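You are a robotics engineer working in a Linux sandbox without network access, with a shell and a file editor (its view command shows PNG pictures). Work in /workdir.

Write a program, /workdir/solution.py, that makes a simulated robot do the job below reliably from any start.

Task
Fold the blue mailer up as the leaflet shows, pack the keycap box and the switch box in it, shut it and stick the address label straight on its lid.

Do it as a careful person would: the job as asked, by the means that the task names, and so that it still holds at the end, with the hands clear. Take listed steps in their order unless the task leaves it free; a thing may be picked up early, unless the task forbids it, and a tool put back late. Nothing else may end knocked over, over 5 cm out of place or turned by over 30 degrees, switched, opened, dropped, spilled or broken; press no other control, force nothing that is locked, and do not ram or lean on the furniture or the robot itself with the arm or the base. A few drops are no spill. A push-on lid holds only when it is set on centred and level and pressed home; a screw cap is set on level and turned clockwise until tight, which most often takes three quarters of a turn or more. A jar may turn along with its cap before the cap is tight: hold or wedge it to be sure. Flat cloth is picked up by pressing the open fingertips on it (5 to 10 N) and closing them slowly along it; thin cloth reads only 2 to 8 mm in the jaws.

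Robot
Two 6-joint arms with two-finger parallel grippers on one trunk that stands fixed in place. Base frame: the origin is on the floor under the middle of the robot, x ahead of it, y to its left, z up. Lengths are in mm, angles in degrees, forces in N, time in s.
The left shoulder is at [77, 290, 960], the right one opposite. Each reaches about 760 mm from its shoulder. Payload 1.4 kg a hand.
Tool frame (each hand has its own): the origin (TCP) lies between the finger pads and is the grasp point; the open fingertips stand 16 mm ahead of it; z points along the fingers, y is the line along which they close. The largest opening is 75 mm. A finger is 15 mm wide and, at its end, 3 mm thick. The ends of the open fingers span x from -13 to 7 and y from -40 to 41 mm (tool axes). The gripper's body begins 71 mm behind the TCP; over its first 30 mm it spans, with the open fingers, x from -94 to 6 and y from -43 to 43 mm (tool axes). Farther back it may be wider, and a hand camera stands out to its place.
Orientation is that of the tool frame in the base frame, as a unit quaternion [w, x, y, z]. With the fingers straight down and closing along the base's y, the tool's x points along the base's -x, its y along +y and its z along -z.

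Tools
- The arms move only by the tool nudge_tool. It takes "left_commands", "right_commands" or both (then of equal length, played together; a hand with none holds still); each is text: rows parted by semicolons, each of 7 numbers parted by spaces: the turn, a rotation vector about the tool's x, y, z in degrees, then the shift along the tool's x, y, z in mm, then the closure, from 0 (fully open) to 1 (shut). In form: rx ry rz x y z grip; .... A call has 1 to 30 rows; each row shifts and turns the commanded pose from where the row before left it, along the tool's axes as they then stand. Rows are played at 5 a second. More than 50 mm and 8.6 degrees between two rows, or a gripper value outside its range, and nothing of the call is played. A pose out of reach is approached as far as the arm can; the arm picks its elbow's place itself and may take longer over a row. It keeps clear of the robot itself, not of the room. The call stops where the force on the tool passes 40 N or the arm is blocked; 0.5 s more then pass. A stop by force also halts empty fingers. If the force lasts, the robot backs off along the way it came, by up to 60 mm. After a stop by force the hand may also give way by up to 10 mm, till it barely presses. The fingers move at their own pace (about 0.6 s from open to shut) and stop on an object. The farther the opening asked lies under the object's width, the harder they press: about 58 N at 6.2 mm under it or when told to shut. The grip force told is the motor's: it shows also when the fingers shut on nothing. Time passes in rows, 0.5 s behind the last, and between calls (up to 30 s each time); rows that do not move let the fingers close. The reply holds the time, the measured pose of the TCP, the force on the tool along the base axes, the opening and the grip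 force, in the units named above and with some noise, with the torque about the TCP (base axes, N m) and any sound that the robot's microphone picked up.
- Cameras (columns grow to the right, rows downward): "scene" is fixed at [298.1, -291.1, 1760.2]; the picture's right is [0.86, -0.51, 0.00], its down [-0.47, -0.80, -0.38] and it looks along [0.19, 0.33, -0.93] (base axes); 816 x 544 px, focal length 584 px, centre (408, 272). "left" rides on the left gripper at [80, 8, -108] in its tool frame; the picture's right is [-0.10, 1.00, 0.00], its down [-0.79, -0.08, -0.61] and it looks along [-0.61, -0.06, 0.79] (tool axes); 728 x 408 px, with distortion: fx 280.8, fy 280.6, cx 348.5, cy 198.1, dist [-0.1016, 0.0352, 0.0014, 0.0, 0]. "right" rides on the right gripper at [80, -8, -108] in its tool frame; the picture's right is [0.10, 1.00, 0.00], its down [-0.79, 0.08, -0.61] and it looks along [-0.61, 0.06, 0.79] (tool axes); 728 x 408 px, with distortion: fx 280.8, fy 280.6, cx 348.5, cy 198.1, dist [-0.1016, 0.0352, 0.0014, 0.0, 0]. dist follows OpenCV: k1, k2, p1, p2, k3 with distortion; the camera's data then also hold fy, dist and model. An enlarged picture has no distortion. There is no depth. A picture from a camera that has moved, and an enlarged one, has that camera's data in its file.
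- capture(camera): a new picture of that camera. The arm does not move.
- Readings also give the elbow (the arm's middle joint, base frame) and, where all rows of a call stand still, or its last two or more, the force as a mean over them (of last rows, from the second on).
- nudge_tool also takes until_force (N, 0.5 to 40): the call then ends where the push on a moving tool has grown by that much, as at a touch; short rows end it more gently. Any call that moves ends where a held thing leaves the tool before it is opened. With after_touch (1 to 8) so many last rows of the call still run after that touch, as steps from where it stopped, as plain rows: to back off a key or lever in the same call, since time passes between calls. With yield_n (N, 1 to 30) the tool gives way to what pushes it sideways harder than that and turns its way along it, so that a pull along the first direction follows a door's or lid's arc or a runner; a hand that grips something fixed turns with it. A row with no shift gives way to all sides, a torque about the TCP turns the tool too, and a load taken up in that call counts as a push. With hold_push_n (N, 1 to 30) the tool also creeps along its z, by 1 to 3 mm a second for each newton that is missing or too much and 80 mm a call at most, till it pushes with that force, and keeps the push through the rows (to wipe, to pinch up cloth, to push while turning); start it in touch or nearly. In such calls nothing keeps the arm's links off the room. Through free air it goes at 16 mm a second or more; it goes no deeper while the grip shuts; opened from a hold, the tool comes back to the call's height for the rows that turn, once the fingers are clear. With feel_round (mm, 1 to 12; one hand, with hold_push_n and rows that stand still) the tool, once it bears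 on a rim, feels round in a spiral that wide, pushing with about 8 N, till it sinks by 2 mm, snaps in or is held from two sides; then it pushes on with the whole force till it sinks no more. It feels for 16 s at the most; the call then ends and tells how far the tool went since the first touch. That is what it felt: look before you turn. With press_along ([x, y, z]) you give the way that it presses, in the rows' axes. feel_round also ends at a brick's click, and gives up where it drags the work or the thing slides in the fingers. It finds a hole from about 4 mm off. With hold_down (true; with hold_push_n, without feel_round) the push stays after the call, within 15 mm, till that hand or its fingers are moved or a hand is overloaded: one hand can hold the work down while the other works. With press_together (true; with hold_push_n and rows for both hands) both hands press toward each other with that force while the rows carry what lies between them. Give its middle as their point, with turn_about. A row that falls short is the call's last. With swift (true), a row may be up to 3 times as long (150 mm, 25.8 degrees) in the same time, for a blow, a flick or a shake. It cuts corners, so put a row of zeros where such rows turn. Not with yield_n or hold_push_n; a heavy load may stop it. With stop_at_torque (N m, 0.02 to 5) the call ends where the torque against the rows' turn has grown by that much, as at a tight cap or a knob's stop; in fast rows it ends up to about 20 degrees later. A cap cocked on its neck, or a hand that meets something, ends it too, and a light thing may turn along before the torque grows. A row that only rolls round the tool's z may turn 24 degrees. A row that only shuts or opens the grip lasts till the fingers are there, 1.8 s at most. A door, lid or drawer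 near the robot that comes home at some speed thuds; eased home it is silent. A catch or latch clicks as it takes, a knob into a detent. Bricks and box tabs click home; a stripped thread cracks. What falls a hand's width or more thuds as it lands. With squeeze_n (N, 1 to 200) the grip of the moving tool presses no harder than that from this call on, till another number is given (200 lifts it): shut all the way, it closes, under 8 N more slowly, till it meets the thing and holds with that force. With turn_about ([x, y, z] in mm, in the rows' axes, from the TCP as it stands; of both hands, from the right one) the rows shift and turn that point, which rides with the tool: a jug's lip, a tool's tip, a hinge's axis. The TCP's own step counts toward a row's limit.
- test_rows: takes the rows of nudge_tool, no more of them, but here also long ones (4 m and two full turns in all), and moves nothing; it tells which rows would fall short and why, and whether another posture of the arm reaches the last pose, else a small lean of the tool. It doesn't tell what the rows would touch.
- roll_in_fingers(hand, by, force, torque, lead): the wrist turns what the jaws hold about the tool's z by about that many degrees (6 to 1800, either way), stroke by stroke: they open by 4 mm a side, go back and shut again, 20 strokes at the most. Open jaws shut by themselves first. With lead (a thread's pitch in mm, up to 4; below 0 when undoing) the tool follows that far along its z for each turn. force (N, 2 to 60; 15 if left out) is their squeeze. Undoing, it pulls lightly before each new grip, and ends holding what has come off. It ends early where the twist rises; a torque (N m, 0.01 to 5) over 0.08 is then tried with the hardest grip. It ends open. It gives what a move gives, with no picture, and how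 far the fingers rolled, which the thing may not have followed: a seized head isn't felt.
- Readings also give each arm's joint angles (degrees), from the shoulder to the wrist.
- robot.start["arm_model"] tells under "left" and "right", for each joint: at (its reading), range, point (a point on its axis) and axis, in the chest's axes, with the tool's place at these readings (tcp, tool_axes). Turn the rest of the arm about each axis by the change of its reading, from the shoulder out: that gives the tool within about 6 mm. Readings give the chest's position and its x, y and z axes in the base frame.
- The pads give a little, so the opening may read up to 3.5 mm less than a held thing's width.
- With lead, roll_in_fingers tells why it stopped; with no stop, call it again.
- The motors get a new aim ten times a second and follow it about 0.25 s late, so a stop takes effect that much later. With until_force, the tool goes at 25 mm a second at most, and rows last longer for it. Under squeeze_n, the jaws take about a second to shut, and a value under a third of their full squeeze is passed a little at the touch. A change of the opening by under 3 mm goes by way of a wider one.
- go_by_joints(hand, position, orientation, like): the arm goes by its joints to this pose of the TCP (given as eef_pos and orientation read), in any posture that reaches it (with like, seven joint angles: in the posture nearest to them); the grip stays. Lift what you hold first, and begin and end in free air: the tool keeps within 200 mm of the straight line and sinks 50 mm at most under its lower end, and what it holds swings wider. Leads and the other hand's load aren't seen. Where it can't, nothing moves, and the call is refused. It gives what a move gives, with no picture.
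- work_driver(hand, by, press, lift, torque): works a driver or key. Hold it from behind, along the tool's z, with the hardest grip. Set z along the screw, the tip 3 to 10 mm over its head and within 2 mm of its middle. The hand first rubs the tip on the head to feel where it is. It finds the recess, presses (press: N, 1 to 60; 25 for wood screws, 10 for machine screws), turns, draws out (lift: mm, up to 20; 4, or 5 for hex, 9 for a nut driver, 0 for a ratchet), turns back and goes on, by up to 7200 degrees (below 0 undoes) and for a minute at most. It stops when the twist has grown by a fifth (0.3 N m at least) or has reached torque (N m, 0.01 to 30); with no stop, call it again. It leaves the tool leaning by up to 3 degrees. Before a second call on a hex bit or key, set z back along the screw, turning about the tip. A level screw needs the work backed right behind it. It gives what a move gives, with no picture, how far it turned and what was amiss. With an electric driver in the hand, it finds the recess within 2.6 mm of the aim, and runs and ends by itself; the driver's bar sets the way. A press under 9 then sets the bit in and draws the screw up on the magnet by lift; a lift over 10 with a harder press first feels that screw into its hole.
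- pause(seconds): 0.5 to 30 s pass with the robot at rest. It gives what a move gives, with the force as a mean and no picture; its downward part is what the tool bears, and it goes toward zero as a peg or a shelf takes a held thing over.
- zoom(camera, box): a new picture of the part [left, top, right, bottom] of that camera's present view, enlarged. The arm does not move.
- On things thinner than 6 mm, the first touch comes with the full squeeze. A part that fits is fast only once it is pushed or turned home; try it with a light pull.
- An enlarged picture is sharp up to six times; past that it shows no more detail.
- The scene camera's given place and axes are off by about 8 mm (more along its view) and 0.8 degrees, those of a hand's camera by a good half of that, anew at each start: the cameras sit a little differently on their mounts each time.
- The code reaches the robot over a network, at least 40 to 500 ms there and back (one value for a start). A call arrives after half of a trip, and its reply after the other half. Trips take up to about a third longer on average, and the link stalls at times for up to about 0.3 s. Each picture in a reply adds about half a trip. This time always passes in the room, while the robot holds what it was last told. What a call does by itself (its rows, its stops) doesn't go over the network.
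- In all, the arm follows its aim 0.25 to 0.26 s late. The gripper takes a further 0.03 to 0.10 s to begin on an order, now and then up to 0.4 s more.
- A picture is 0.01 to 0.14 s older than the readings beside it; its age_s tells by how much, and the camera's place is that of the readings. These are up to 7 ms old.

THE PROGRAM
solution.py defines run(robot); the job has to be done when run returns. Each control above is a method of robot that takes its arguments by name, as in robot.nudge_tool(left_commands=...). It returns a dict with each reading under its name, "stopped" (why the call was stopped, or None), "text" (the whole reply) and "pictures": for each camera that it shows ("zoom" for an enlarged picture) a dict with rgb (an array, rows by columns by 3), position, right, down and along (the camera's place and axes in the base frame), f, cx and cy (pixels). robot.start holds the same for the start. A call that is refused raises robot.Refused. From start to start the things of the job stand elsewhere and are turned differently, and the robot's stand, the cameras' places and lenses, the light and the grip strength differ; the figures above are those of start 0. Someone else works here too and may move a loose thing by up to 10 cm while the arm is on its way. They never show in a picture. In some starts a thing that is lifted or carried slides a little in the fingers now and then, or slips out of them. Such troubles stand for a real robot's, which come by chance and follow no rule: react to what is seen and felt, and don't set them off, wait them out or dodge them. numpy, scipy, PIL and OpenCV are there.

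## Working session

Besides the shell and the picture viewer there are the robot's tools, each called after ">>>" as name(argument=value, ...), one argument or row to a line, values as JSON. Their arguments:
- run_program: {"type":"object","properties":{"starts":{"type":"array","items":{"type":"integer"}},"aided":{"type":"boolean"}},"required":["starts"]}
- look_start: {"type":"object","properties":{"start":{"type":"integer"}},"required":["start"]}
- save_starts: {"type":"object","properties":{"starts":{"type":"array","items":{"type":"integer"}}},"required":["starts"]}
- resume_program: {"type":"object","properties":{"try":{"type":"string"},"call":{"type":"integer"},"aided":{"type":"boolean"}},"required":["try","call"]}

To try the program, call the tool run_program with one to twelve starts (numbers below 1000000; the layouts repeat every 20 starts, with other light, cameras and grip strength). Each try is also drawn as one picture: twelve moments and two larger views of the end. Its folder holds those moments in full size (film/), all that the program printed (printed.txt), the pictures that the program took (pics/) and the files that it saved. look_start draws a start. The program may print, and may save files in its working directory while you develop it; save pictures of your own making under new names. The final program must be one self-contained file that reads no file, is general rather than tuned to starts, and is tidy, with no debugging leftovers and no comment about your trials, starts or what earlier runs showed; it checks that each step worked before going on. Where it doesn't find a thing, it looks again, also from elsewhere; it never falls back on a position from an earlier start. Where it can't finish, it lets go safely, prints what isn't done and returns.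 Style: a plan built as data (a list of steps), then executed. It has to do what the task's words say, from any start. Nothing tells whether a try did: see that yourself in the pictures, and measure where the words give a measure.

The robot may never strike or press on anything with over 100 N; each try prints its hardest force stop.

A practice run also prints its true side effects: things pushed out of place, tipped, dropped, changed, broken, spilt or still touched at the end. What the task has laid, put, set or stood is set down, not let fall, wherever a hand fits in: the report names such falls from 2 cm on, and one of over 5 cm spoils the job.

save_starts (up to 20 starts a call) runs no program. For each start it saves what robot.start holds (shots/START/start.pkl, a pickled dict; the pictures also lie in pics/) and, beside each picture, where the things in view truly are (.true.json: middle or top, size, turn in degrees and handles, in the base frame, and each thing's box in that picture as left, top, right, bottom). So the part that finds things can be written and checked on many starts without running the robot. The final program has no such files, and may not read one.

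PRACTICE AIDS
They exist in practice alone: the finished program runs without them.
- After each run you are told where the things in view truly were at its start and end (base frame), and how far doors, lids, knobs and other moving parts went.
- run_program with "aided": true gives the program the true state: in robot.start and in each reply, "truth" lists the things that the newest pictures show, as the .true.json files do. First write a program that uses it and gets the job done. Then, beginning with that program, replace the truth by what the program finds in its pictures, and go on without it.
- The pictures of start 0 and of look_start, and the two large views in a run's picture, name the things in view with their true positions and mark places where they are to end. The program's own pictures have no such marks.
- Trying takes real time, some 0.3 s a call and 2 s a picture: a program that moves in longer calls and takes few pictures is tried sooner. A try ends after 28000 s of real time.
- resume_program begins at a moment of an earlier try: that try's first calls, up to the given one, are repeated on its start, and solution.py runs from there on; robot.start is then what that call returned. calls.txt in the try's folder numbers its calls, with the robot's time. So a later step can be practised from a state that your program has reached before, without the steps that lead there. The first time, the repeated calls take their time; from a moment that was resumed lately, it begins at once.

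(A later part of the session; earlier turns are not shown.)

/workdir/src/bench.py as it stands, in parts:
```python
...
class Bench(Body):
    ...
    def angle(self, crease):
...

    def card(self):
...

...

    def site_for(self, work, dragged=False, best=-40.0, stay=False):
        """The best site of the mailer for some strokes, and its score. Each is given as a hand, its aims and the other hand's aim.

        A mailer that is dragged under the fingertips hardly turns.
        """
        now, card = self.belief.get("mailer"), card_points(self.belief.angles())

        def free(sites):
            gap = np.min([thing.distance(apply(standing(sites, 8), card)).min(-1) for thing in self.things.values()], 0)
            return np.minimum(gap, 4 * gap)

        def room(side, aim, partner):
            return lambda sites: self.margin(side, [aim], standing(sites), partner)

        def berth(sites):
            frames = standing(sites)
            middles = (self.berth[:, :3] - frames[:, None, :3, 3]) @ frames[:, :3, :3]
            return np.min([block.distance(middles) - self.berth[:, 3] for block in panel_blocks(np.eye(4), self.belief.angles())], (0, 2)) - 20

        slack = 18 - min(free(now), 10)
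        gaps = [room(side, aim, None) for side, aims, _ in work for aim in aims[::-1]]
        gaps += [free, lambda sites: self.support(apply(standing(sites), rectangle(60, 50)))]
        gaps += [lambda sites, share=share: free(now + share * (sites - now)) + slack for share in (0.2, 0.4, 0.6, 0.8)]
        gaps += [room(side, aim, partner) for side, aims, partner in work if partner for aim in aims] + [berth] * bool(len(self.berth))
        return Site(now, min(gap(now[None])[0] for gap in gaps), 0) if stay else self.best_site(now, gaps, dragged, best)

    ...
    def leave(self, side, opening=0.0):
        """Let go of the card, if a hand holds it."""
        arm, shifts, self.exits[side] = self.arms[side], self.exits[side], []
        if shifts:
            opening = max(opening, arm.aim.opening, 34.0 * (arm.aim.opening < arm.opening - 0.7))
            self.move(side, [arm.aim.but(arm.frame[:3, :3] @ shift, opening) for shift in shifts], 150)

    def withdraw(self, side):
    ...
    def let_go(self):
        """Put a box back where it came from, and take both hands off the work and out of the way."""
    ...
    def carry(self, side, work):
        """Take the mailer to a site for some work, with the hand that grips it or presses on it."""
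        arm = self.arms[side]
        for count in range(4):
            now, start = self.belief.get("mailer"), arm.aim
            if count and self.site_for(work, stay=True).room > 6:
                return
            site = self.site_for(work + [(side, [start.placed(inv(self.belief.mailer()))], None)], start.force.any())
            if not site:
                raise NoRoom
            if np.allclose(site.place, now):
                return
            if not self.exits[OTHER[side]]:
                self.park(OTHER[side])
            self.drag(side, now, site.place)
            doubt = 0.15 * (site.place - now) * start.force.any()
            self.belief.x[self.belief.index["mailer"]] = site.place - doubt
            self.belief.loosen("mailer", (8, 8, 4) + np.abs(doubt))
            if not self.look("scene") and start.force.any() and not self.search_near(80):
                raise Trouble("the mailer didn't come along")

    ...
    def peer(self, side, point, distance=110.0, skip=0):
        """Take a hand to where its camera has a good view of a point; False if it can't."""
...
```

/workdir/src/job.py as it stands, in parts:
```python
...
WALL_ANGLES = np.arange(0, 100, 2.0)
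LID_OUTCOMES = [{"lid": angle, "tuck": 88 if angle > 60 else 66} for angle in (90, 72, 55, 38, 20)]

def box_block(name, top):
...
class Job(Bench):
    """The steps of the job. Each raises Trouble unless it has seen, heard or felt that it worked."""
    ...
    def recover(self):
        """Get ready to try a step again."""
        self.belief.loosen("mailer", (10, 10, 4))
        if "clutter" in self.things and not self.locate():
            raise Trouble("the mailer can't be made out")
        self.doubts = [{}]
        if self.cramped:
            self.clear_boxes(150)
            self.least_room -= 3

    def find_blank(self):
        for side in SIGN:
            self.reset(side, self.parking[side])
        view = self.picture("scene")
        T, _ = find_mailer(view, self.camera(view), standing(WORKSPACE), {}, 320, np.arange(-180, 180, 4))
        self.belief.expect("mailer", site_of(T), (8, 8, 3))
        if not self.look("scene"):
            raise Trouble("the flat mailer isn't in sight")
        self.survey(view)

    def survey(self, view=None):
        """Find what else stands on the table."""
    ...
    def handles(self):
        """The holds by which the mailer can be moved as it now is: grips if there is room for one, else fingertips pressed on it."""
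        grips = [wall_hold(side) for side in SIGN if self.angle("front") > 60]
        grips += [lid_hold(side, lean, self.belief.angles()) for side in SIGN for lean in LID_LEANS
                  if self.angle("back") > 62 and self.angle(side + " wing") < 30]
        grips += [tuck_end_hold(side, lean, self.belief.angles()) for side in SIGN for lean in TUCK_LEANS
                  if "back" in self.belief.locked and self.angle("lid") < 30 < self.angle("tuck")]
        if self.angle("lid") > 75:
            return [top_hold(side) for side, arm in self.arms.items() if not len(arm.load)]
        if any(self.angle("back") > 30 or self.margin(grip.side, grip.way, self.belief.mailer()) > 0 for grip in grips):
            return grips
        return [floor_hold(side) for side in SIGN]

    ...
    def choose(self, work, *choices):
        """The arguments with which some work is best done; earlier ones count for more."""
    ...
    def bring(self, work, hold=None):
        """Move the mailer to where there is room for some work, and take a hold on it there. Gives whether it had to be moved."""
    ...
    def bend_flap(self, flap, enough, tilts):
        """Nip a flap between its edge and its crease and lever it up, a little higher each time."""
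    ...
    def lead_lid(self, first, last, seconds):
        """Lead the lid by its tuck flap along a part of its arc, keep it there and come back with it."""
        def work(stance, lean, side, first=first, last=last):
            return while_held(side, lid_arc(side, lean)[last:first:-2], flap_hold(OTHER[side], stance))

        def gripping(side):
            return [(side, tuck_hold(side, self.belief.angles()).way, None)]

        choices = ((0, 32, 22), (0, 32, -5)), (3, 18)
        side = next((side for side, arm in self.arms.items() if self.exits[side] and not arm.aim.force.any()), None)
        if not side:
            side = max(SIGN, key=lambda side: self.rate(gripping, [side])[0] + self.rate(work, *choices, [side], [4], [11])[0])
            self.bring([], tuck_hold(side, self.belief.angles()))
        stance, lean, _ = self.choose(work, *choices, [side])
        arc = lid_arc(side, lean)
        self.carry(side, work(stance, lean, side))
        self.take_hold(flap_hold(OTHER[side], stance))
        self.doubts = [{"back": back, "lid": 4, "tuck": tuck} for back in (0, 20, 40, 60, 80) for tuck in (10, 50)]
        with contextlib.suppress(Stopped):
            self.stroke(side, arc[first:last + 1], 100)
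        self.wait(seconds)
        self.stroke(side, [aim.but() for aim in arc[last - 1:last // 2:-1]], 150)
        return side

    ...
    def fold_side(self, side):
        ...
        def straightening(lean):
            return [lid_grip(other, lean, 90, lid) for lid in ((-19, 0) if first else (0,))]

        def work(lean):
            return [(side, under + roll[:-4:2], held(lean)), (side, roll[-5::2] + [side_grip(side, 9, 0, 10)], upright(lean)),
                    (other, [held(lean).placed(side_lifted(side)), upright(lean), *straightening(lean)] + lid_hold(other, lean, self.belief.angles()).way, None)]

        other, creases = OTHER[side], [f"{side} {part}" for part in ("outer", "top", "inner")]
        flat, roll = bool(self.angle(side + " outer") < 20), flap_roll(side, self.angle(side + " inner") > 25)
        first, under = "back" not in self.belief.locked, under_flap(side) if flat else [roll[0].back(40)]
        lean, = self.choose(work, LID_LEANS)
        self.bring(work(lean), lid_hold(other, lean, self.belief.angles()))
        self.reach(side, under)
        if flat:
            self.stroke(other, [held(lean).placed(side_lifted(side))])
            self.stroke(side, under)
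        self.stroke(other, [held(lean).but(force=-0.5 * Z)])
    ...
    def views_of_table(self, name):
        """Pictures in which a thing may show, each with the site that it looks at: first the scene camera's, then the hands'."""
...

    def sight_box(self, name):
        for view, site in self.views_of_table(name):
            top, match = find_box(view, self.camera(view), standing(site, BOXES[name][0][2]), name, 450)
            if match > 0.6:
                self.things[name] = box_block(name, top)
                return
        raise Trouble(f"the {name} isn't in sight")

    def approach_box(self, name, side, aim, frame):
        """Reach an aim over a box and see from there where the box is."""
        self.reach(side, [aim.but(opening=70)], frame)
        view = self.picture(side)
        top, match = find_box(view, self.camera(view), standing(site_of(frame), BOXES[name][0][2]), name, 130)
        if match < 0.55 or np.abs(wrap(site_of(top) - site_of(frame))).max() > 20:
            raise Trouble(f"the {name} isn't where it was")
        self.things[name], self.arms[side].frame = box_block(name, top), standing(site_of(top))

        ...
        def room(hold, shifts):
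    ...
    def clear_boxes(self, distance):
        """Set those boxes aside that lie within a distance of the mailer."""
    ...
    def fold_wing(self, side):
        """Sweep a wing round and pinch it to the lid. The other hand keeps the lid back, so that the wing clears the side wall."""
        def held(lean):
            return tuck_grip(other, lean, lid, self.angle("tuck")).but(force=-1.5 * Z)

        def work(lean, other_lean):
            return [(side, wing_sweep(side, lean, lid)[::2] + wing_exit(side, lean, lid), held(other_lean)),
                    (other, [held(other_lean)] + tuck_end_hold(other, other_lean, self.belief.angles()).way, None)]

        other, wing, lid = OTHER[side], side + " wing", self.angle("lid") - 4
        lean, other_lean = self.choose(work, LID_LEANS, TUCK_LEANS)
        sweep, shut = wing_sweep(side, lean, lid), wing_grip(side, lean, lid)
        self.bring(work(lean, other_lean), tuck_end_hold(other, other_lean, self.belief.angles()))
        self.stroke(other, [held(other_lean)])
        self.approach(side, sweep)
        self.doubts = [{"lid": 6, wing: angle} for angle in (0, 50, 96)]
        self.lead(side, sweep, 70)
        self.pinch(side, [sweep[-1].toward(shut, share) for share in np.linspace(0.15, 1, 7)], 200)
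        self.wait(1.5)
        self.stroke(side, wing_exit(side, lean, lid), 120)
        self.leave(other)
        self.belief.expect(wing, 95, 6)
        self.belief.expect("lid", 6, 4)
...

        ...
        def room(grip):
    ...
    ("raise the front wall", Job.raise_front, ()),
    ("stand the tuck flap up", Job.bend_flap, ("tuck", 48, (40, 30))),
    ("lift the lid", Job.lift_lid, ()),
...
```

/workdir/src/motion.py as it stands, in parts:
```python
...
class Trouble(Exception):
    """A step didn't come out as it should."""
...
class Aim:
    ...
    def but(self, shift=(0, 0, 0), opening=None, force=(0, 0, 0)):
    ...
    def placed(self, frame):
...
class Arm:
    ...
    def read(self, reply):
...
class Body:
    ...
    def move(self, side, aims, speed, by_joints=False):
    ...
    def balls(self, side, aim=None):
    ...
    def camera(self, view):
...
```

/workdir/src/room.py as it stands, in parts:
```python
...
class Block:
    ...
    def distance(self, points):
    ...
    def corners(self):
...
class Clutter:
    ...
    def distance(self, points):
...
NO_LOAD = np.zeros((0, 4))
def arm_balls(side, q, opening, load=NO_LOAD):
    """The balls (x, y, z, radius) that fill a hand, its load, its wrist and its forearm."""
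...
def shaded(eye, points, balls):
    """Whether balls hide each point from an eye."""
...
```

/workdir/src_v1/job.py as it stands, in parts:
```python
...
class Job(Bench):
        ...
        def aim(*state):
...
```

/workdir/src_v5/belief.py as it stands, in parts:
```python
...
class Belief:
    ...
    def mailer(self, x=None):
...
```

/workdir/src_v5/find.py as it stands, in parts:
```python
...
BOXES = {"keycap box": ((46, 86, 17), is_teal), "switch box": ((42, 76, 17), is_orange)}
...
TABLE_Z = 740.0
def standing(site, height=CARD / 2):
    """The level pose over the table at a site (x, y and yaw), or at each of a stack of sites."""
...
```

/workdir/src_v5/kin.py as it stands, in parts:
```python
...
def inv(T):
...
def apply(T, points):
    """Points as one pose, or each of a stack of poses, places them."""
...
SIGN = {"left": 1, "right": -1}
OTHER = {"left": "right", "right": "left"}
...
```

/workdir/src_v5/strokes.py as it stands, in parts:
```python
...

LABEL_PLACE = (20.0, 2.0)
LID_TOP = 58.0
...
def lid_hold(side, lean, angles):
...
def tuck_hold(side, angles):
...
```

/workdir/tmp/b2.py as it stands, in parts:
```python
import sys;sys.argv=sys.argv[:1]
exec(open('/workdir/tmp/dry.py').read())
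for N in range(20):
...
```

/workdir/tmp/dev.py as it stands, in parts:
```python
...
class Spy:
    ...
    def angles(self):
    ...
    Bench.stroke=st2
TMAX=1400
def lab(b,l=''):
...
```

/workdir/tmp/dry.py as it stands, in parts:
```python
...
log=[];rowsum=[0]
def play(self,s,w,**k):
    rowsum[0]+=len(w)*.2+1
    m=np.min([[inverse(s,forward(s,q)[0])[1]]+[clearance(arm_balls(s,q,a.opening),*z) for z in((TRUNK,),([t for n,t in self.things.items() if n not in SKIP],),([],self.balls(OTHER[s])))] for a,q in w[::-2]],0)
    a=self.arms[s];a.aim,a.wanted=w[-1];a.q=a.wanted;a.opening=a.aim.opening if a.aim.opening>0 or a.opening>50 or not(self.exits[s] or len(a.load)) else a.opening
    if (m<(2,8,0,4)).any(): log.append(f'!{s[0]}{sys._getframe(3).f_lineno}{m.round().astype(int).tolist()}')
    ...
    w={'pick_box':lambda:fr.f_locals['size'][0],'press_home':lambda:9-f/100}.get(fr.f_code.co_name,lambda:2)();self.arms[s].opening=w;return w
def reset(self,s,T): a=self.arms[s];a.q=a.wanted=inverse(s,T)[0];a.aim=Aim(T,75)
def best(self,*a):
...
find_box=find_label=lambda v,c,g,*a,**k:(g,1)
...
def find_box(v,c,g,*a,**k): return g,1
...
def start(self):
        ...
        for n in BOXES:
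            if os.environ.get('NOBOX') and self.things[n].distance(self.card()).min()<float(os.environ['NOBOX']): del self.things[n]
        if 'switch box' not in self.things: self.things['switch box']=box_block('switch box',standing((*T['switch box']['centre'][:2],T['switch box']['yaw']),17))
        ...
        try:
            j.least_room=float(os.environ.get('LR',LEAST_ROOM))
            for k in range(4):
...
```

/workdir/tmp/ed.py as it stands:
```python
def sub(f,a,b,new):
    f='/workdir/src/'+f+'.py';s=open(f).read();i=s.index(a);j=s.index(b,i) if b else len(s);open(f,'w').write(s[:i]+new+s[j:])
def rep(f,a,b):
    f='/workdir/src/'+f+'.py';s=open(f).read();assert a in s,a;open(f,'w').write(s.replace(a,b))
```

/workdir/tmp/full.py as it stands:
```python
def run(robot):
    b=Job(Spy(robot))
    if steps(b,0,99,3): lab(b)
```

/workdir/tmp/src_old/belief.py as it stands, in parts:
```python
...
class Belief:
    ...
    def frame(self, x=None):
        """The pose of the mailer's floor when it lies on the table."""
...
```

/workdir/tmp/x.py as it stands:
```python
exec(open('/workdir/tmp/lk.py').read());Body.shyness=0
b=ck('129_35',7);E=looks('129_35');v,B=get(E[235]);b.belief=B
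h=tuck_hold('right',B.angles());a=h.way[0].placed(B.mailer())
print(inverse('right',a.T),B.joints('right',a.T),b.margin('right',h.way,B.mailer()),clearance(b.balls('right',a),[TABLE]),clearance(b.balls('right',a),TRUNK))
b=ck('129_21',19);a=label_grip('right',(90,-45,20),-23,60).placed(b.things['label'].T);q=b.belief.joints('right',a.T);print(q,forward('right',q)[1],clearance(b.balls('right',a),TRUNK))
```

```bash
cd /workdir && cat > tmp/e.py <<'E'
exec(open('tmp/ed.py').read())
sub('job','    def sight_box(self, name):','    def approach_box(','''    def sight_box(self, name, moved=False):
        """Find a box. One behind the lid is left to be seen on the way to it; for one that is nowhere, the mailer is moved."""
        raised = np.array([(*point, 30) for point in self.card() if point[2] > TABLE_Z + 65]).reshape(-1, 4)
        for view, site in self.views_of_table(name):
            top, match = find_box(view, self.camera(view), standing(site, BOXES[name][0][2]), name, 450)
            if match > 0.6:
                self.things[name] = box_block(name, top)
                return
            if not moved and name in self.things and shaded(self.camera(view)[:3, 3], self.things[name].corners(), raised).any():
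                return
        self.berth = raised[::8] + (0, 0, 0, 30)
        self.bring([])
        raise Trouble(f"the {name} isn't in sight")

''')
rep('job','''            raise Trouble(f"the {name} isn't where it was")
        self.things[name], self.arms''','''            self.sight_box(name, moved=True)
            raise Trouble(f"the {name} isn't where it was")
        self.things[name], self.arms''')
E
python3 tmp/e.py; sed -i 's/^exec(open(.\/workdir\/tmp\/lk.py.).read());os.makedirs/exec(open("\/workdir\/tmp\/lk.py").read());Body.shyness=0;os.makedirs/' tmp/mklay.py; python3 tmp/mklay.py; sed -i 's/j.least_room=float/j.shyness=0;j.least_room=float/' tmp/dry.py; time ./dry 2 15 8 9 1 19
```

```text
129_58 ksflc; 129_56 ksflc; 129_44 ksflc; 129_43 ksflc; 129_39 ksflc; 129_35 ksflc; 129_34 ksflc; 129_29 kflcs; 129_28 ksflc; 129_27 ksflc; 129_22 ksflc; 129_21 ksflc; 128_60 ksflc; 128_52 ksflc; 128_45 ksflc; 119_37 ksflc; 119_33 ksflc; 119_31 ksflc; 119_30 ksflc; 119_26 ksflc; 2 cpu 87 robot s 845 
  bend front wall's edge up: NOROOM:0 !l154[24, 143, -9, 463] aside[-20  40]->[332. 376.]:0 TROUBLE the switch box can't be gripped @[59, 457, 440, 511]
  raise front wall: NOROOM:0 TROUBLE the switch box can't be gripped @[59, 457, 440, 511]
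  fold left ears in: NOROOM:0 !l154[34, 123, -9, 483] aside[160 -20]->[492. 356.]:0 [455,100,-79]:4:0.9clut,1.1feed [455,100,-79]:4:0.9clut,1.1feed,2.0clut
  fold right side: <1> [335,250,-71]:3:2.0clut,0.1labe,0.1feed,0.0feed
  pack switch box: !l123[48, 5, 23, 12] !l123[25, 5, 26, 34] slidel[ 20. 120.]:0
  lay label on lid: !l123[21, 129, 130, 3]
15 cpu 65 robot s 987 
  bend front wall's edge up: <01l> [305,40,-68]:0:card-feed,card-keyc,0.1trunk [303,38,-68]:-0:0.1trunk,card-feed,card-keyc
  raise front wall: NOROOM:0 !l154[20, 207, -10, 438] aside[80  0]->[505. 259.]:0 !r166[39, 27, -3, 347] slider[ 80. -40.]:0 !r56[38, 54, -3, 354] !r435[31, 121, -3, 390] !l154[59, 43, -9, 162] aside[  0 -80]->[ 215. -23
  fold left ears in: [335,25,-105]:-1:0.1trunk [350,-5,-105]:14
  fold right ears in: [350,130,-75]:3:card-clut,0.9feed
  pack switch box: slider[80. 20.]:0
  lay label on lid: !l123[28, 129, 127, -2]
8 cpu 56 robot s 886 
  raise front wall: <10l> [365,70,-127]:2:card-keyc,1.1feed,2.1feed,1.1labe [363,73,-127]:3:1.1trunk,2.1trunk,card-keyc,1.1labe
  pack keycap box: !l123[21, 153, 31, -45] slidel[20. 20.]:0 !l123[19, 147, -3, -51]
  pack switch box: slider[ 0. 80.]:0
  fold left wing in: <02> [410,40,-90]:16 !l196[10, 149, 113, -4]
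  lay label on lid: !l123[30, 125, 168, 2]
9 cpu 70 robot s 892 
  lift lid: [290,40,-130]:16 [290,25,-122]:13 <00r> [305,-5,-115]:1:0.0arm,card-feed,2.0jfar
  raise back wall: <01r> [380,-20,-107]:7 !l123[27, 108, 43, -28]
  fold right ears in: [380,70,-85]:4:0.0feed,0.2feed,card-clut,0.1trunk
  fold left side: <0> [335,-80,-130]:4:card-clut,2.1j3,2.0clut,0.1clut
  pack switch box: !r123[21, 31, -3, 256] !r123[26, 31, -3, 170] !r166[28, 25, -6, 256] slider[160. -40.]:0 !r56[31, 41, -5, 260] slider[140.  20.]:0
  lay label on lid: !l123[27, 140, 71, -9]
1 cpu 44 robot s 815 
  fold left side: <0> [305,55,-127]:6 !r366[12, -2, 70, 85]
  pack keycap box: [380,70,-90]:16 !l56[26, 128, -28, 486]
  pack switch box: slider[ 20. 140.]:0
  fold tuck flap over: <1r> [380,70,-90]:12 !r561[-3, 179, 102, 25]
  fold right wing in: <01> [470,100,-90]:16 !r196[1, 177, 147, 224]
19 cpu 44 robot s 821 
  bend front wall's edge up: <00l> [335,115,-77]:3:card-clut,0.1trunk [332,113,-77]:3:0.1trunk,card-clut
  raise front wall: <00l> [332,113,-77]:6:card-clut,0.0trunk !r123[41, 101, 73, -10]
  pack switch box: slider[40. 20.]:0 !r123[25, 43, 47, 3]
real	3m22.472s
user	6m0.400s
sys	0m5.438s
```

View /workdir/tmp/a.png

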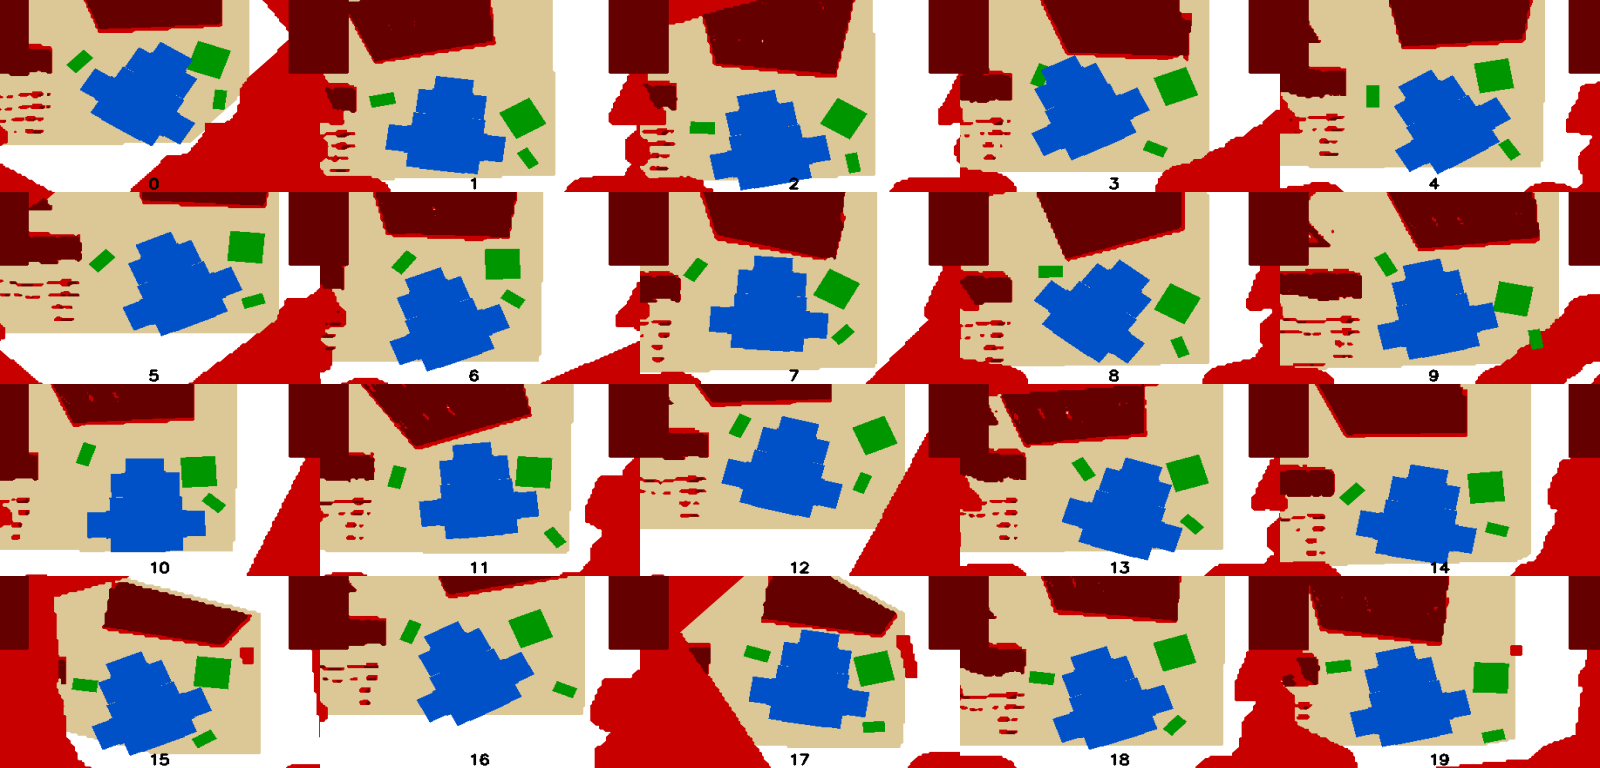

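```bash
cd /workdir && cat > tmp/e.py <<'E'
exec(open('tmp/ed.py').read())
rep('job','''        if self.cramped:
            self.clear_boxes(150)
            self.least_room -= 3
''','''        if self.cramped:
            self.make_room()

    def make_room(self):
        """A flat blank gets its tuck flap stood up, by which it can be turned. Else the boxes are set aside, and less room must do."""
        with contextlib.suppress(NoRoom):
            if self.angle("front") < 60 and self.angle("tuck") < 40:
                return self.bend_flap(*TUCK_BENDING)
        self.least_room -= 3
        try:
            self.clear_boxes(150)
        except Trouble:
            self.berth = NO_LOAD
            self.let_go()
''')
rep('job','''    ("stand the tuck flap up", Job.bend_flap, ("tuck", 48, (40, 30))),''','''    ("stand the tuck flap up", Job.bend_flap, TUCK_BENDING),''')
rep('job','''LID_OUTCOMES = [''','''TUCK_BENDING = ("tuck", 48, (40, 30))
LID_OUTCOMES = [''')
rep('job','''        grips += [lid_hold(''','''        grips += [tuck_hold(side, self.belief.angles()) for side in SIGN if self.angle("front") <= 60 and self.angle("tuck") > 40]
        grips += [lid_hold(''')
rep('job','''        flat, roll = bool(''','''        if creases[0] in self.belief.locked:
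            return
        flat, roll = bool(''')
rep('bench','''            self.move(side, [arm.aim.but(arm.frame[:3, :3] @ shift, opening) for shift in shifts], 150)
''','''            with contextlib.suppress(Stopped):
                self.move(side, [arm.aim.but(arm.frame[:3, :3] @ shift, opening) for shift in shifts], 150)
''')
rep('bench','''best=-40.0, stay=False):''','''best=-40.0, stay=False, carrier=None):''')
rep('bench','''        A mailer that is dragged under the fingertips hardly turns.
''','''        A mailer that is dragged under the fingertips hardly turns. carrier is the hand and aim that will take it there.
''')
rep('bench','''        gaps += [room(side, aim, partner) for side, aims, partner in work if partner''','''        if carrier:
            along = room(*carrier, None)
            leeway = 20 - min(along(now), 10)
            gaps += [along] + [lambda sites, share=share: along(now + share * (sites - now)) + leeway for share in (0.25, 0.5, 0.75)]
        gaps += [room(side, aim, partner) for side, aims, partner in work if partner''')
rep('bench','''self.site_for(work + [(side, [start.placed(inv(self.belief.mailer()))], None)], start.force.any())''','''self.site_for(work, start.force.any(), carrier=(side, start.placed(inv(self.belief.mailer()))))''')
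E
python3 tmp/e.py; python3 - <<'E'
s=open('/workdir/tmp/dry.py').read()
s=s.replace("    a=self.arms[s];a.aim,a.wanted","""    if m[3]<-5:
        o=self.balls(OTHER[s]);G=np.array([cdist((b:=arm_balls(s,q,a.opening))[:,:3],o[:,:3])-b[:,3:]-o[:,3] for a,q in w]);k,u,v=np.unravel_index(G.argmin(),G.shape);log.append(f'!row{k}/{len(w)},{u-G.shape[1]},{v-G.shape[2]},ends{G[0].min():.0f},{G[-1].min():.0f}')
    a=self.arms[s];a.aim,a.wanted""",1).replace("self.things[n].distance(self.card()).min()<float","self.things[n].distance(self.card()).min()<float")
open('/workdir/tmp/dry.py','w').write(s)
E
time W=330 ./dry 2 15 8 9
```

```text
2 cpu 89 robot s 946 
  bend front wall's edge up: NOROOM:0 <00l> [236,104,-79]:16 <01l> [335,130,-56]:11 [320,130,-56]:2:card-keyc,1.1clut
  raise front wall: <01r> [350,115,-64]:6:0.0trunk,card-feed,card-clut,1.1trunk NOROOM:0 !l158[24, 143, -9, 463] aside[160  20]->[512. 356.]:0 !r170[39, 27, -4, 435] slider[  0. 120.]:0 !r58[40, 40, -4, 361] !r450[47, 40, -4, 361] <11r> [350,175,-94]:16 [335,190,-109]:8
  lift lid: [320,190,-109]:16 [305,145,-86]:16 !row0/7,-91,-9,ends-1,260 !l201[5, 115, 146, -11] <10l>
  fold left ears in: [455,100,-79]:4:0.9clut,1.1feed
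  fold left side: <0> [380,130,-86]:-2:0.1clut,0.0clut,0.3clut,0.2clut
  fold right side: <1> [335,250,-71]:3:2.0clut,0.1labe,0.1feed,0.0feed
  pack switch box: slider[20.  0.]:0
  lay label on lid: !l127[21, 129, 130, 3]
15 cpu 93 robot s 1012 
  bend front wall's edge up: <01l> [305,40,-68]:0:card-feed,card-keyc,0.1trunk
  raise front wall: NOROOM:0 <00l> [290,25,-68]:11 [335,70,-83]:10 !r170[30, 36, -3, 392] slider[  80. -100.]:0 !r58[33, 47, -3, 402] !r450[32, 117, -3, 466] !l158[34, 43, -9, 105] aside[  0 -20]->[ 215. -171.]:0 !l158[20, 207, -10, 438] aside[80  0]->[505. 259.]:0 !r170[33, 36, -3, 405] !r58[36, 47, -3, 415] !r450[33, 117, -3, 
  raise back wall: <01r> !l127[29, 101, 42, -1]
  fold right ears in: [365,130,-75]:3:card-clut,0.0feed,0.2feed
  lay label on lid: !l127[28, 129, 127, -2]
8 cpu 55 robot s 886 
  raise front wall: <10l> [365,70,-127]:2:card-keyc,1.1feed,2.1feed,1.1labe
  pack keycap box: !row1/7,-16,-9,ends-35,75 !l127[21, 153, 31, -45] slidel[20. 20.]:0 !row0/9,-21,-9,ends-41,79 !l127[19, 147, -3, -51]
  pack switch box: slider[ 0. 80.]:0
  fold left wing in: <02> [410,40,-90]:16 !l201[10, 149, 113, -4]
  lay label on lid: !l127[30, 125, 168, 2]
9 cpu 64 robot s 892 
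  raise back wall: <01r> !row0/5,-9,-10,ends-18,54 !l127[27, 108, 43, -28]
  fold right ears in: [380,70,-85]:4:0.0feed,0.2feed,card-clut,0.1trunk
  fold left side: <0> [335,-80,-130]:4:card-clut,2.1j3,2.0clut,0.1clut
  pack switch box: !r127[21, 31, -3, 256] !r127[26, 31, -3, 170] !r170[28, 25, -6, 256] slider[160. -40.]:0 !r58[31, 41, -5, 260] slider[140.  20.]:0
  lay label on lid: !row1/5,-91,-29,ends1,30 !l127[27, 140, 71, -9]
real	2m38.464s
user	4m55.794s
sys	0m5.059s
```

```bash
cd /workdir && sed -i 's/ends{G\[0\].min():.0f},{G\[-1\].min():.0f}/gaps{G.min((1,2)).round().astype(int).tolist()},start{(cdist((b:=self.balls(s))[:,:3],o[:,:3])-b[:,3:]-o[:,3]).min():.0f}/' tmp/dry.py; TO=9 W=330 ./dry 9; sed -n 1,12p tmp/dry.py | cut -c1-250 | tail -5
```

```text
9 cpu 20 robot s 252 
  raise back wall: <01r> !row0/5,-9,-10,gaps[-18, 12, 16, 28, 54],start-43 !l127[27, 108, 43, -28]
    rowsum[0]+=len(w)*.2+1
    m=np.min([[inverse(s,forward(s,q)[0])[1]]+[clearance(arm_balls(s,q,a.opening),*z) for z in((TRUNK,),([t for n,t in self.things.items() if n not in SKIP],),([],self.balls(OTHER[s])))] for a,q in w[::-2]],0)
    if m[3]<-5:
        o=self.balls(OTHER[s]);G=np.array([cdist((b:=arm_balls(s,q,a.opening))[:,:3],o[:,:3])-b[:,3:]-o[:,3] for a,q in w]);k,u,v=np.unravel_index(G.argmin(),G.shape);log.append(f'!row{k}/{len(w)},{u-G.shape[1]},{v-G.shape[2]},gaps{G.min((1,2)).round
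    a=self.arms[s];a.aim,a.wanted=w[-1];a.q=a.wanted;a.opening=a.aim.opening if a.aim.opening>0 or a.opening>50 or not(self.exits[s] or len(a.load)) else a.opening
```

```bash
cd /workdir && sed -n 120,129p src/bench.py; sed 's/    if m\[3\]<-5:/    print(s,[sys._getframe(i).f_code.co_name for i in(2,3,4)],len(w),m.round(),w[-1][0].T[:3,3].round(),w[-1][1].round())\n    if m[3]<-5:/' tmp/dry.py > tmp/x.py; TO=9 python3 tmp/x.py 9 | tail -14
```

```text
        """Take a hand to the first aim of a stroke; the other hand makes room if it is free."""
        self.leave(side)
        arm, other = self.arms[side], OTHER[side]
        arm.frame = self.belief.mailer() if frame is None else frame
        aims = [aim.placed(arm.frame) for aim in aims]
        if not self.exits[other] and clearance(np.array([self.balls(side, aim) for aim in aims]), [], self.balls(other)).min() < 30:
            self.park(other)
        self.travel(side, aims[0], self.blocks())

    def approach(self, side, aims):
left ['travel', 'park', 'lift_lid'] 9 [10. 72. 24. 59.] [ 309.  391. 1031.] [-20.   0.  92.  78.  90.   0.]
left ['travel', 'park', 'lift_lid'] 6 [ 10. 164.  94.  41.] [ 309.  391. 1031.] [-20.   0.  92.  78.  90.   0.]
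right ['drag', 'dr', 'carry'] 9 [ 11. 169. 156. 262.] [502. -32. 898.] [ 38.  59.  37.  71. 103. -36.]
left ['travel', 'reach', 'approach'] 13 [16. 93. 18. 44.] [408. 107. 807.] [ 16.  30. 116.   9.  60.  12.]
left ['travel', 'reach', 'approach'] 5 [ 27. 108.  43. -28.] [408. 107. 807.] [ 16.  30. 116.   9.  60.  12.]
left ['stroke', 'close_on', 'take_hold'] 8 [ 57. 126.  28.  56.] [408. 107. 758.] [ 16.  38. 118.  -0.  60.  12.]
right ['stroke', 'lead_lid', 'raise_back'] 24 [ 24.  29. 142.  48.] [293.  29. 836.] [ 71.  28. 114.  13. 127. -17.]
right ['stroke', 'lead_lid', 'raise_back'] 7 [ 46.  51. 171.  48.] [422. -12. 918.] [ 44.  29.  85.  42.  96. -33.]
right ['leave', 'raise_back', '<module>'] 4 [ 35. 145. 171.  74.] [401.  -5. 973.] [ 46.  26.  77.  53.  97. -31.]
left ['leave', 'raise_back', '<module>'] 5 [ 57. 126.  28.  69.] [408. 107. 808.] [ 16.  30. 116.   9.  60.  12.]
right ['travel', 'reach', 'peer'] 6 [ 36.  81. 163.  74.] [327. -20. 926.] [ 50.  17.  97.  49. 109.  47.]
right ['travel', 'reach', 'peer'] 4 [ 26.  81. 138.  95.] [327. -20. 926.] [ 50.  17.  97.  49. 109.  47.]
9 cpu 20 robot s 252 
  raise back wall: <01r> !row0/5,-9,-10,gaps[-18, 12, 16, 28, 54],start-43 !l127[27, 108, 43, -28]
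```

```bash
cd /workdir && sed -i 's/a.aim=Aim(T,75)$/a.aim=Aim(T,75);a.unsure=False/' tmp/dry.py; for s in 27 34 43 44 56 58; do tail -1 runs/129_start$s/log.txt; done; B=129 TO=19 SKIP='pinch' ./show 16 34 | cut -c1-150; python3 tmp/nips.py 129 | cut -c1-200 | tail -26
```

```text
     label  {'centre': [469.0, 144.0, 797.0], 'yaw': -111.0, 'tilt': 3} rel 21,-9,56 0.0 {'front': 89, 'tuck': 88}
     label  {'centre': [421.0, 34.0, 798.0], 'yaw': -68.0, 'tilt': 3} rel 20,-6,57 -1.0 {'lid': 91, 'front': 85}
     label  {'centre': [410.0, 17.0, 798.0], 'yaw': -62.0, 'tilt': 3} rel 26,-1,57 -1.0 {'lid': 91, 'front': 86}
     label  {'centre': [413.0, 48.0, 798.0], 'yaw': -64.0, 'tilt': 3} rel 11,-2,57 -1.0 {'lid': 94}
     label  {'centre': [413.0, 22.0, 798.0], 'yaw': -58.0, 'tilt': 3} rel 22,-5,57 -1.0 {'lid': 91, 'front': 89}
     label  {'centre': [433.0, 30.0, 798.0], 'yaw': -70.0, 'tilt': 3} rel 24,-4,57 -1.0 {'lid': 91, 'front': 86}
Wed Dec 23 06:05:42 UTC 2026
=== runs/129_start34
## 16 fold the right wing in call 388 t 736.2 cpu 73
   chose (57,-48)
  390 l 139-7 415,158,-81 err -7,-4,-0 LI=96/100
   site 320,40,-104 16
  395 s 110-11 324,42,-103 err -3,-5,0 front=83/87 lid=9/4 LI=96/100
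  398 l 110-4 324,42,-103 err -3,-5,0 front=86/87 LI=96/100
  405 r 107-0 322,42,-103 err -5,-5,0 lid=7/2 LI=96/100
  413 l UNSEEN 114-4 323,42,-103 err -3,-5,0 tuck=50/54 LI=96/100 RW=95/93
  414 s 161-18 323,41,-103 err -3,-6,0 front=83/87 lid=6/2 LI=96/100
## 17 fold the left wing in call 414 t 782.4 cpu 78
   chose (-48,30)
  416 r 164-0 323,41,-103 err -3,-6,0 front=86/87 LI=96/100
   site 323,41,-103 16
  423 l 44-1 322,42,-103 err -4,-5,0 TILT 2 lid=3/2 LI=96/100
  431 r 146-3 328,38,-103 err -5,-6,-0 lid=5/3 LW=76/94 LI=96/100
  433 r UNSEEN 126-7 330,37,-103 err -3,-7,-0 LW=76/94 LI=96/100
  435 s UNSEEN 155-39 331,39,-103 err -2,-5,-0 front=83/87 lid=7/3 tuck=46/49 LW=76/94 LI=96/100
  440 s 159-18 330,40,-103 err -3,-4,-0 front=83/87 LW=93/94
  442 l UNSEEN 154-6 330,40,-103 err -3,-4,-0 front=86/87 tuck=45/49
  445 r UNSEEN 127-7 330,40,-103 err -3,-4,-0 tuck=45/49
TROUBLE 17 Trouble("the mailer can't be made out") ['fold_wing:self.confirm(other, [wing], 84, 120, "th', 'confirm:self.inspect(side, scans)', 'inspec
  450 s 158-19 329,40,-103 err -4,-4,-0 front=83
   chose (-48,30)
  452 r 130-0 329,40,-103 err -4,-4,-0 front=85/87 tuck=45/49
   site 329,40,-103 16
  460 l 40-6 327,40,-103 err -6,-6,1 TILT 2 lid=6/2 LI=96/100
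  468 r 117-1 329,39,-104 err -7,-6,0 LW=76/98 LI=96/100
  470 r UNSEEN 134-9 331,38,-104 err -5,-7,0 LW=76/98 LI=96/100
  472 s UNSEEN 156-37 332,40,-104 err -4,-5,0 front=83/87 lid=6/2 LW=76/98 LI=96/100
  477 s 159-19 332,40,-104 err -4,-5,0 front=83/87 LW=97/98
  479 l UNSEEN 162-6 332,40,-104 err -4,-5,0 front=86/87 tuck=42/46
  482 r UNSEEN 135-7 332,40,-104 err -4,-5,0 tuck=42/46
TROUBLE 17 Trouble("the mailer can't be made out") ['fold_wing:self.confirm(other, [wing], 84, 120, "th', 'confirm:self.inspect(side, scans)', 'inspec
  487 s 157-19 332,40,-104 err -4,-5,0 front=83
   chose (-48,30)
  489 r 141-0 332,40,-104 err -4,-5,0 front=86/87 tuck=42/46
   site 332,40,-104 16
  497 l 36-7 330,41,-103 err -6,-5,1 TILT 2 LI=96/100
  505 r 113-0 333,39,-104 err -4,-6,-0 LW=96/100 LI=96/100
## 18 shut the lid call 505 t 927.3 cpu 102
   chose ('left',)
  507 l 126-7 332,39,-104 err -5,-6,0 LW=94/100 LI=96/100
   site 365,55,-66 16
  515 s 142-5 360,56,-67 err -9,-3,0 LW=94/100 LI=96/100
  518 l 33-0 360,56,-67 err -9,-3,0 LW=94/100 LI=96/100
  525 l 86-4 371,56,-67 err -4,-4,0 lid=91/92 tuck=89/88 LW=94/100 LT=83/79 LI=96/100
## 19 take the label call 527 t 985.9 cpu 112
21 f (22,25,'left') 64 24 65 22 64 29>3 64 38>8 64 14 63 60 53>12
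21 t (40,25,'left') 49 22>14 44 46>29 43>35 36>40 3>40
22 f 45
27 f (22,25,'left') 66 39>6 64 53>11 64 63 53>13
27 t (40,25,'left') 62 54 0>4 63 54 47>19 46>30 43>35 40>39 38>42 36>45 3>67
28 f (22,25,'right') 62 61 12 68 18 62 53 52 51>8 55 54 53>12
29 f (22,25,'left') 64 63 33>4 65 53>7 66 53>10 64 53
29 t (40,25,'right') 60 53 0>3 62 53 48>19 44>28 41>38 41 40>43 2>68
34 f (22,25,'right') 63 23>3 63 62 54>7 63 57 54>11 64 57 53>13
34 t (40,25,'left') 61 59 0 58 58 0>4 57 49 46>26 43>33 40>38 36>44 3>44
35 f (22,-25,'left') 63 23 66 26 63 62 54>7 56 54>11
35 t (40,25,'left') 61 55 0 64 0 60 50 46>16 46>25 39>36 34>42 11>61
39 f (22,25,'left') 66 19 67 14>4 64 6 64 25 68 30 60 59 53>9 62 54 49>14
39 t (40,25,'left') 60 53 0 57 0 60 46 46>16 46>30 43>35 36>42 3>68
43 f (22,25,'left') 63 62 42>7 62 53>11 63 57 53>14
43 t (40,25,'left') 61 58 0 62 0 62 53 48>14 45>30 43>35 38>40 35>44 37 3>68
44 f (22,-25,'left') 61 38>6 60 56 54>10 62 53>13
44 t (40,25,'left') 61 58 0 62 28>15 47>22 45>32 44>35 39>39 41 38>44 36>47 33
56 f (18,-25,'left') 62 29 64 18 63 53 52>5 63 55 53>10 60 54 53
56 t (40,25,'left') 63 57 0 64 58 0>3 58 49 47>18 46>30 43>34 40>38 38>42 3>42
58 f (22,25,'left') 63 35>6 62 57 54>11 63 59 53>14
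58 t (40,25,'left') 63 58 0 62 59 0>0 60 52 47>18 45>30 42>35 37>40 35>44 19>55
```

```bash
cd /workdir && grep -n -A32 "^def scan_crease" src/*.py | cut -d- -f3- ; grep -n -A42 "^class Fit" src/*.py | cut -d- -f3-; sed -n 100,141p src/belief.py
```

```text
src/vision.py:187:def scan_crease(view, T, angles, crease, candidates):
    """The candidate angle of a crease that explains most of the picture's edges; None if its panel shows at none."""
    scale = view.focal[0] / np.linalg.norm(T[:3, 3])
    own = np.concatenate([[name == crease or name.endswith(crease + " ear")] * len(EDGES[name][0]) for name in PANELS])
    scores, counts = [], []
    for angle in candidates:
        chosen, pixels, normals = outline_points(view, T, {**angles, crease: angle})
        found = np.isfinite(find_edges(view, pixels, normals, max(2, round(1.5 * scale))))
        crowding = np.maximum(1 - cdist(pixels[found], pixels[found]) / (6 * scale), 0).sum(1)
        scores.append((1 / crowding).sum() - 0.4 * (~found).sum())
        counts.append((found & own[chosen]).sum())
    best = ndimage.convolve1d(scores, (0.2, 0.6, 0.2)).argmax()
    return candidates[best] if counts[best] >= 4 else None


def twist(x):
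    """A small pose from a shift and a rotation vector."""
    return pose(rot(x[3:6]), x[:3])
src/vision.py:144:class Fit:
    """How many edge samples were found in a picture, and how many clash with it: they lie on bare wood or amid the blue."""

    def __init__(self, view, pixels, normals, found):
        self.found, self.clashes = found.sum(), 0
        if not found.all():
            line = view.sample(pixels[~found, None] + np.arange(-6, 7, 3)[:, None] * normals[~found, None])
            self.clashes = (is_wood(line[:, :2]).all(1) | is_blue(line).all(1)).sum()
        self.good = self.found >= max(30, min(0.5 * len(found), 5.5 * self.clashes))
        self.wrong = self.clashes > max(30, self.found)
        self.score = self.found - 2 * self.clashes


def fit_outline(view, model, x, reaches):
    """Fit parameters x with standard normal priors, so that the model's edges meet the picture's.

    model(x) gives the mailer's pose in the camera and the creases' angles.
    Gives x, its covariance and the Fit.
    """
    count, queue = len(x), [reach for reach in reaches for _ in range(5)]
    while queue:
        reach = queue.pop(0)
        chosen, pixels, normals = outline_points(view, *model(x))
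        targets = pixels + find_edges(view, pixels, normals, reach)[:, None] * normals

        def misses(x):
            T, angles = model(x)
            points = np.concatenate([apply(T @ P, EDGES[name][0]) for name, P in panel_poses(angles).items()])
            return np.nan_to_num(((view.project(points[chosen]) - targets) * normals).sum(1), nan=1e3)

        miss = misses(x)
        J = np.stack([(misses(x + 0.01 * e) - miss) / 0.01 for e in np.eye(count)], 1)
        dx = np.zeros(count)
        for scale in np.array([1, 0.7, 0.5, 0.4, 0.35, 0.35]) * reach:
            weight = 1 / (1 + ((miss + J @ dx) / scale) ** 2) ** 2 / (1.4 * scale) ** 2
            H = J.T @ (J * weight[:, None]) + np.eye(count)
            dx = -np.linalg.solve(H, J.T @ (weight * miss) + x)
        x = x + dx
        if np.abs(J @ dx).max(initial=0) < 0.1 * reach:
            queue = [shorter for shorter in queue if shorter < reach]
    return x, np.linalg.inv(H), Fit(view, pixels, normals, np.abs(misses(x)) < 2)


        H, off = self.jacobian(miss), miss(self.x)
        sureness = np.linalg.inv(H @ self.P @ H.T + np.eye(len(H)) * noise ** 2)
        if off @ sureness @ off > 16:
            return False
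        gain = self.P @ H.T @ sureness
        self.x, self.P = self.x - gain @ off, self.P - gain @ H @ self.P
        return True

    def see_mailer(self, view):
        """Fit the mailer to a picture. The fit is taken in, and True is given, if enough of its edges were found."""
        camera = self.camera(view)
        T = inv(camera()) @ self.mailer()
        loose = [crease for crease in CREASES if self.spread(crease) > 0.3]
        creases = np.array([self.index[crease][0] for crease in loose], int)

        def measure(x):
            D = inv(T) @ inv(camera(x)) @ self.mailer(x)
            return np.r_[D[:3, 3], rotvec(D[:3, :3]), (x - self.x)[creases]]

        H = self.jacobian(measure)
        play = [0.2] * 3 + [0.1] * 3 if view.name == "scene" else [0.8] * 3 + [0.2] * 3
        S = H @ self.P @ H.T + np.diag(np.square(play + [0.02] * len(loose)))
        L, angles = np.linalg.cholesky(S), self.angles()

        def model(u):
            y = L @ u
            return T @ twist(y), {**angles, **dict(zip(loose, self.x[creases] + y[6:]))}

        doubt = 2.5 * np.sqrt(np.diag(S)).max() * view.focal[0] / np.linalg.norm(T[:3, 3])
        reaches = [reach for reach in (60, 36, 22, 14) if reach < 1.5 * doubt] + [8, 5, 3]
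        fits = [fit_outline(view, model, np.zeros(len(S)), reaches)]
        if fits[0][2].score < 0.8 * fits[0][2].found:
            shifts = H[:, self.index["mailer"]] @ [(9, -9, 0, 0), (0, 0, 9, -9), (0, 0, 0, 0)]
            fits += [fit_outline(view, model, start, reaches) for start in np.linalg.solve(L, shifts).T]
        u, cov, self.fit = max(fits, key=lambda fit: fit[2].score - fit[0] @ fit[0] / 2)
        if not self.fit.good:
            return False
        gain = self.P @ H.T @ np.linalg.inv(S)
        self.x = self.x + gain @ L @ u
        self.P = self.P - gain @ (S - L @ cov @ L.T) @ gain.T
        self.P = (self.P + self.P.T) / 2
        return True
```

```bash
cd /workdir && cat > tmp/e.py <<'E'
exec(open('tmp/ed.py').read())
rep('strokes','LABEL_PLACE = (20.0, 2.0)','LABEL_PLACE = (20.0, 6.0)')
rep('bench','''        for side in SIGN:
            if self.peer(side, apply(self.belief.mailer(), (0, 0, 50))) and''','''        for skip, side in itertools.product((0, 2), SIGN):
            if self.peer(side, apply(self.belief.mailer(), (0, 0, 50)), skip=skip) and''')
rep('job','''        lean, other_lean = self.choose(''','''        if self.angle(wing) >= 88:
            return
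        lean, other_lean = self.choose(''')
E
python3 tmp/e.py; sed -i 's/^TMAX=1400/TMAX=1700/' tmp/dev.py; sed -i 's/99,3)/99,5)/' tmp/full.py; ./mk tmp/full.py; TO=15 ./dry 19 11
```

```text
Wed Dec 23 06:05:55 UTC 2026
19 cpu 38 robot s 413 
  bend front wall's edge up: <00l> [335,115,-77]:3:card-clut,0.1trunk
  pack switch box: slider[40. 20.]:0
11 cpu 63 robot s 464 
  lift lid: [260,55,-122]:16 [275,-95,-54]:2:1.0j6,0.0jfar <01r> NOROOM:0 [260,-95,-47]:16 [275,-95,-54]:2:1.0j6 !r58[-12, 107, 47, 216]
  pack switch box: slider[100.   0.]:0
```

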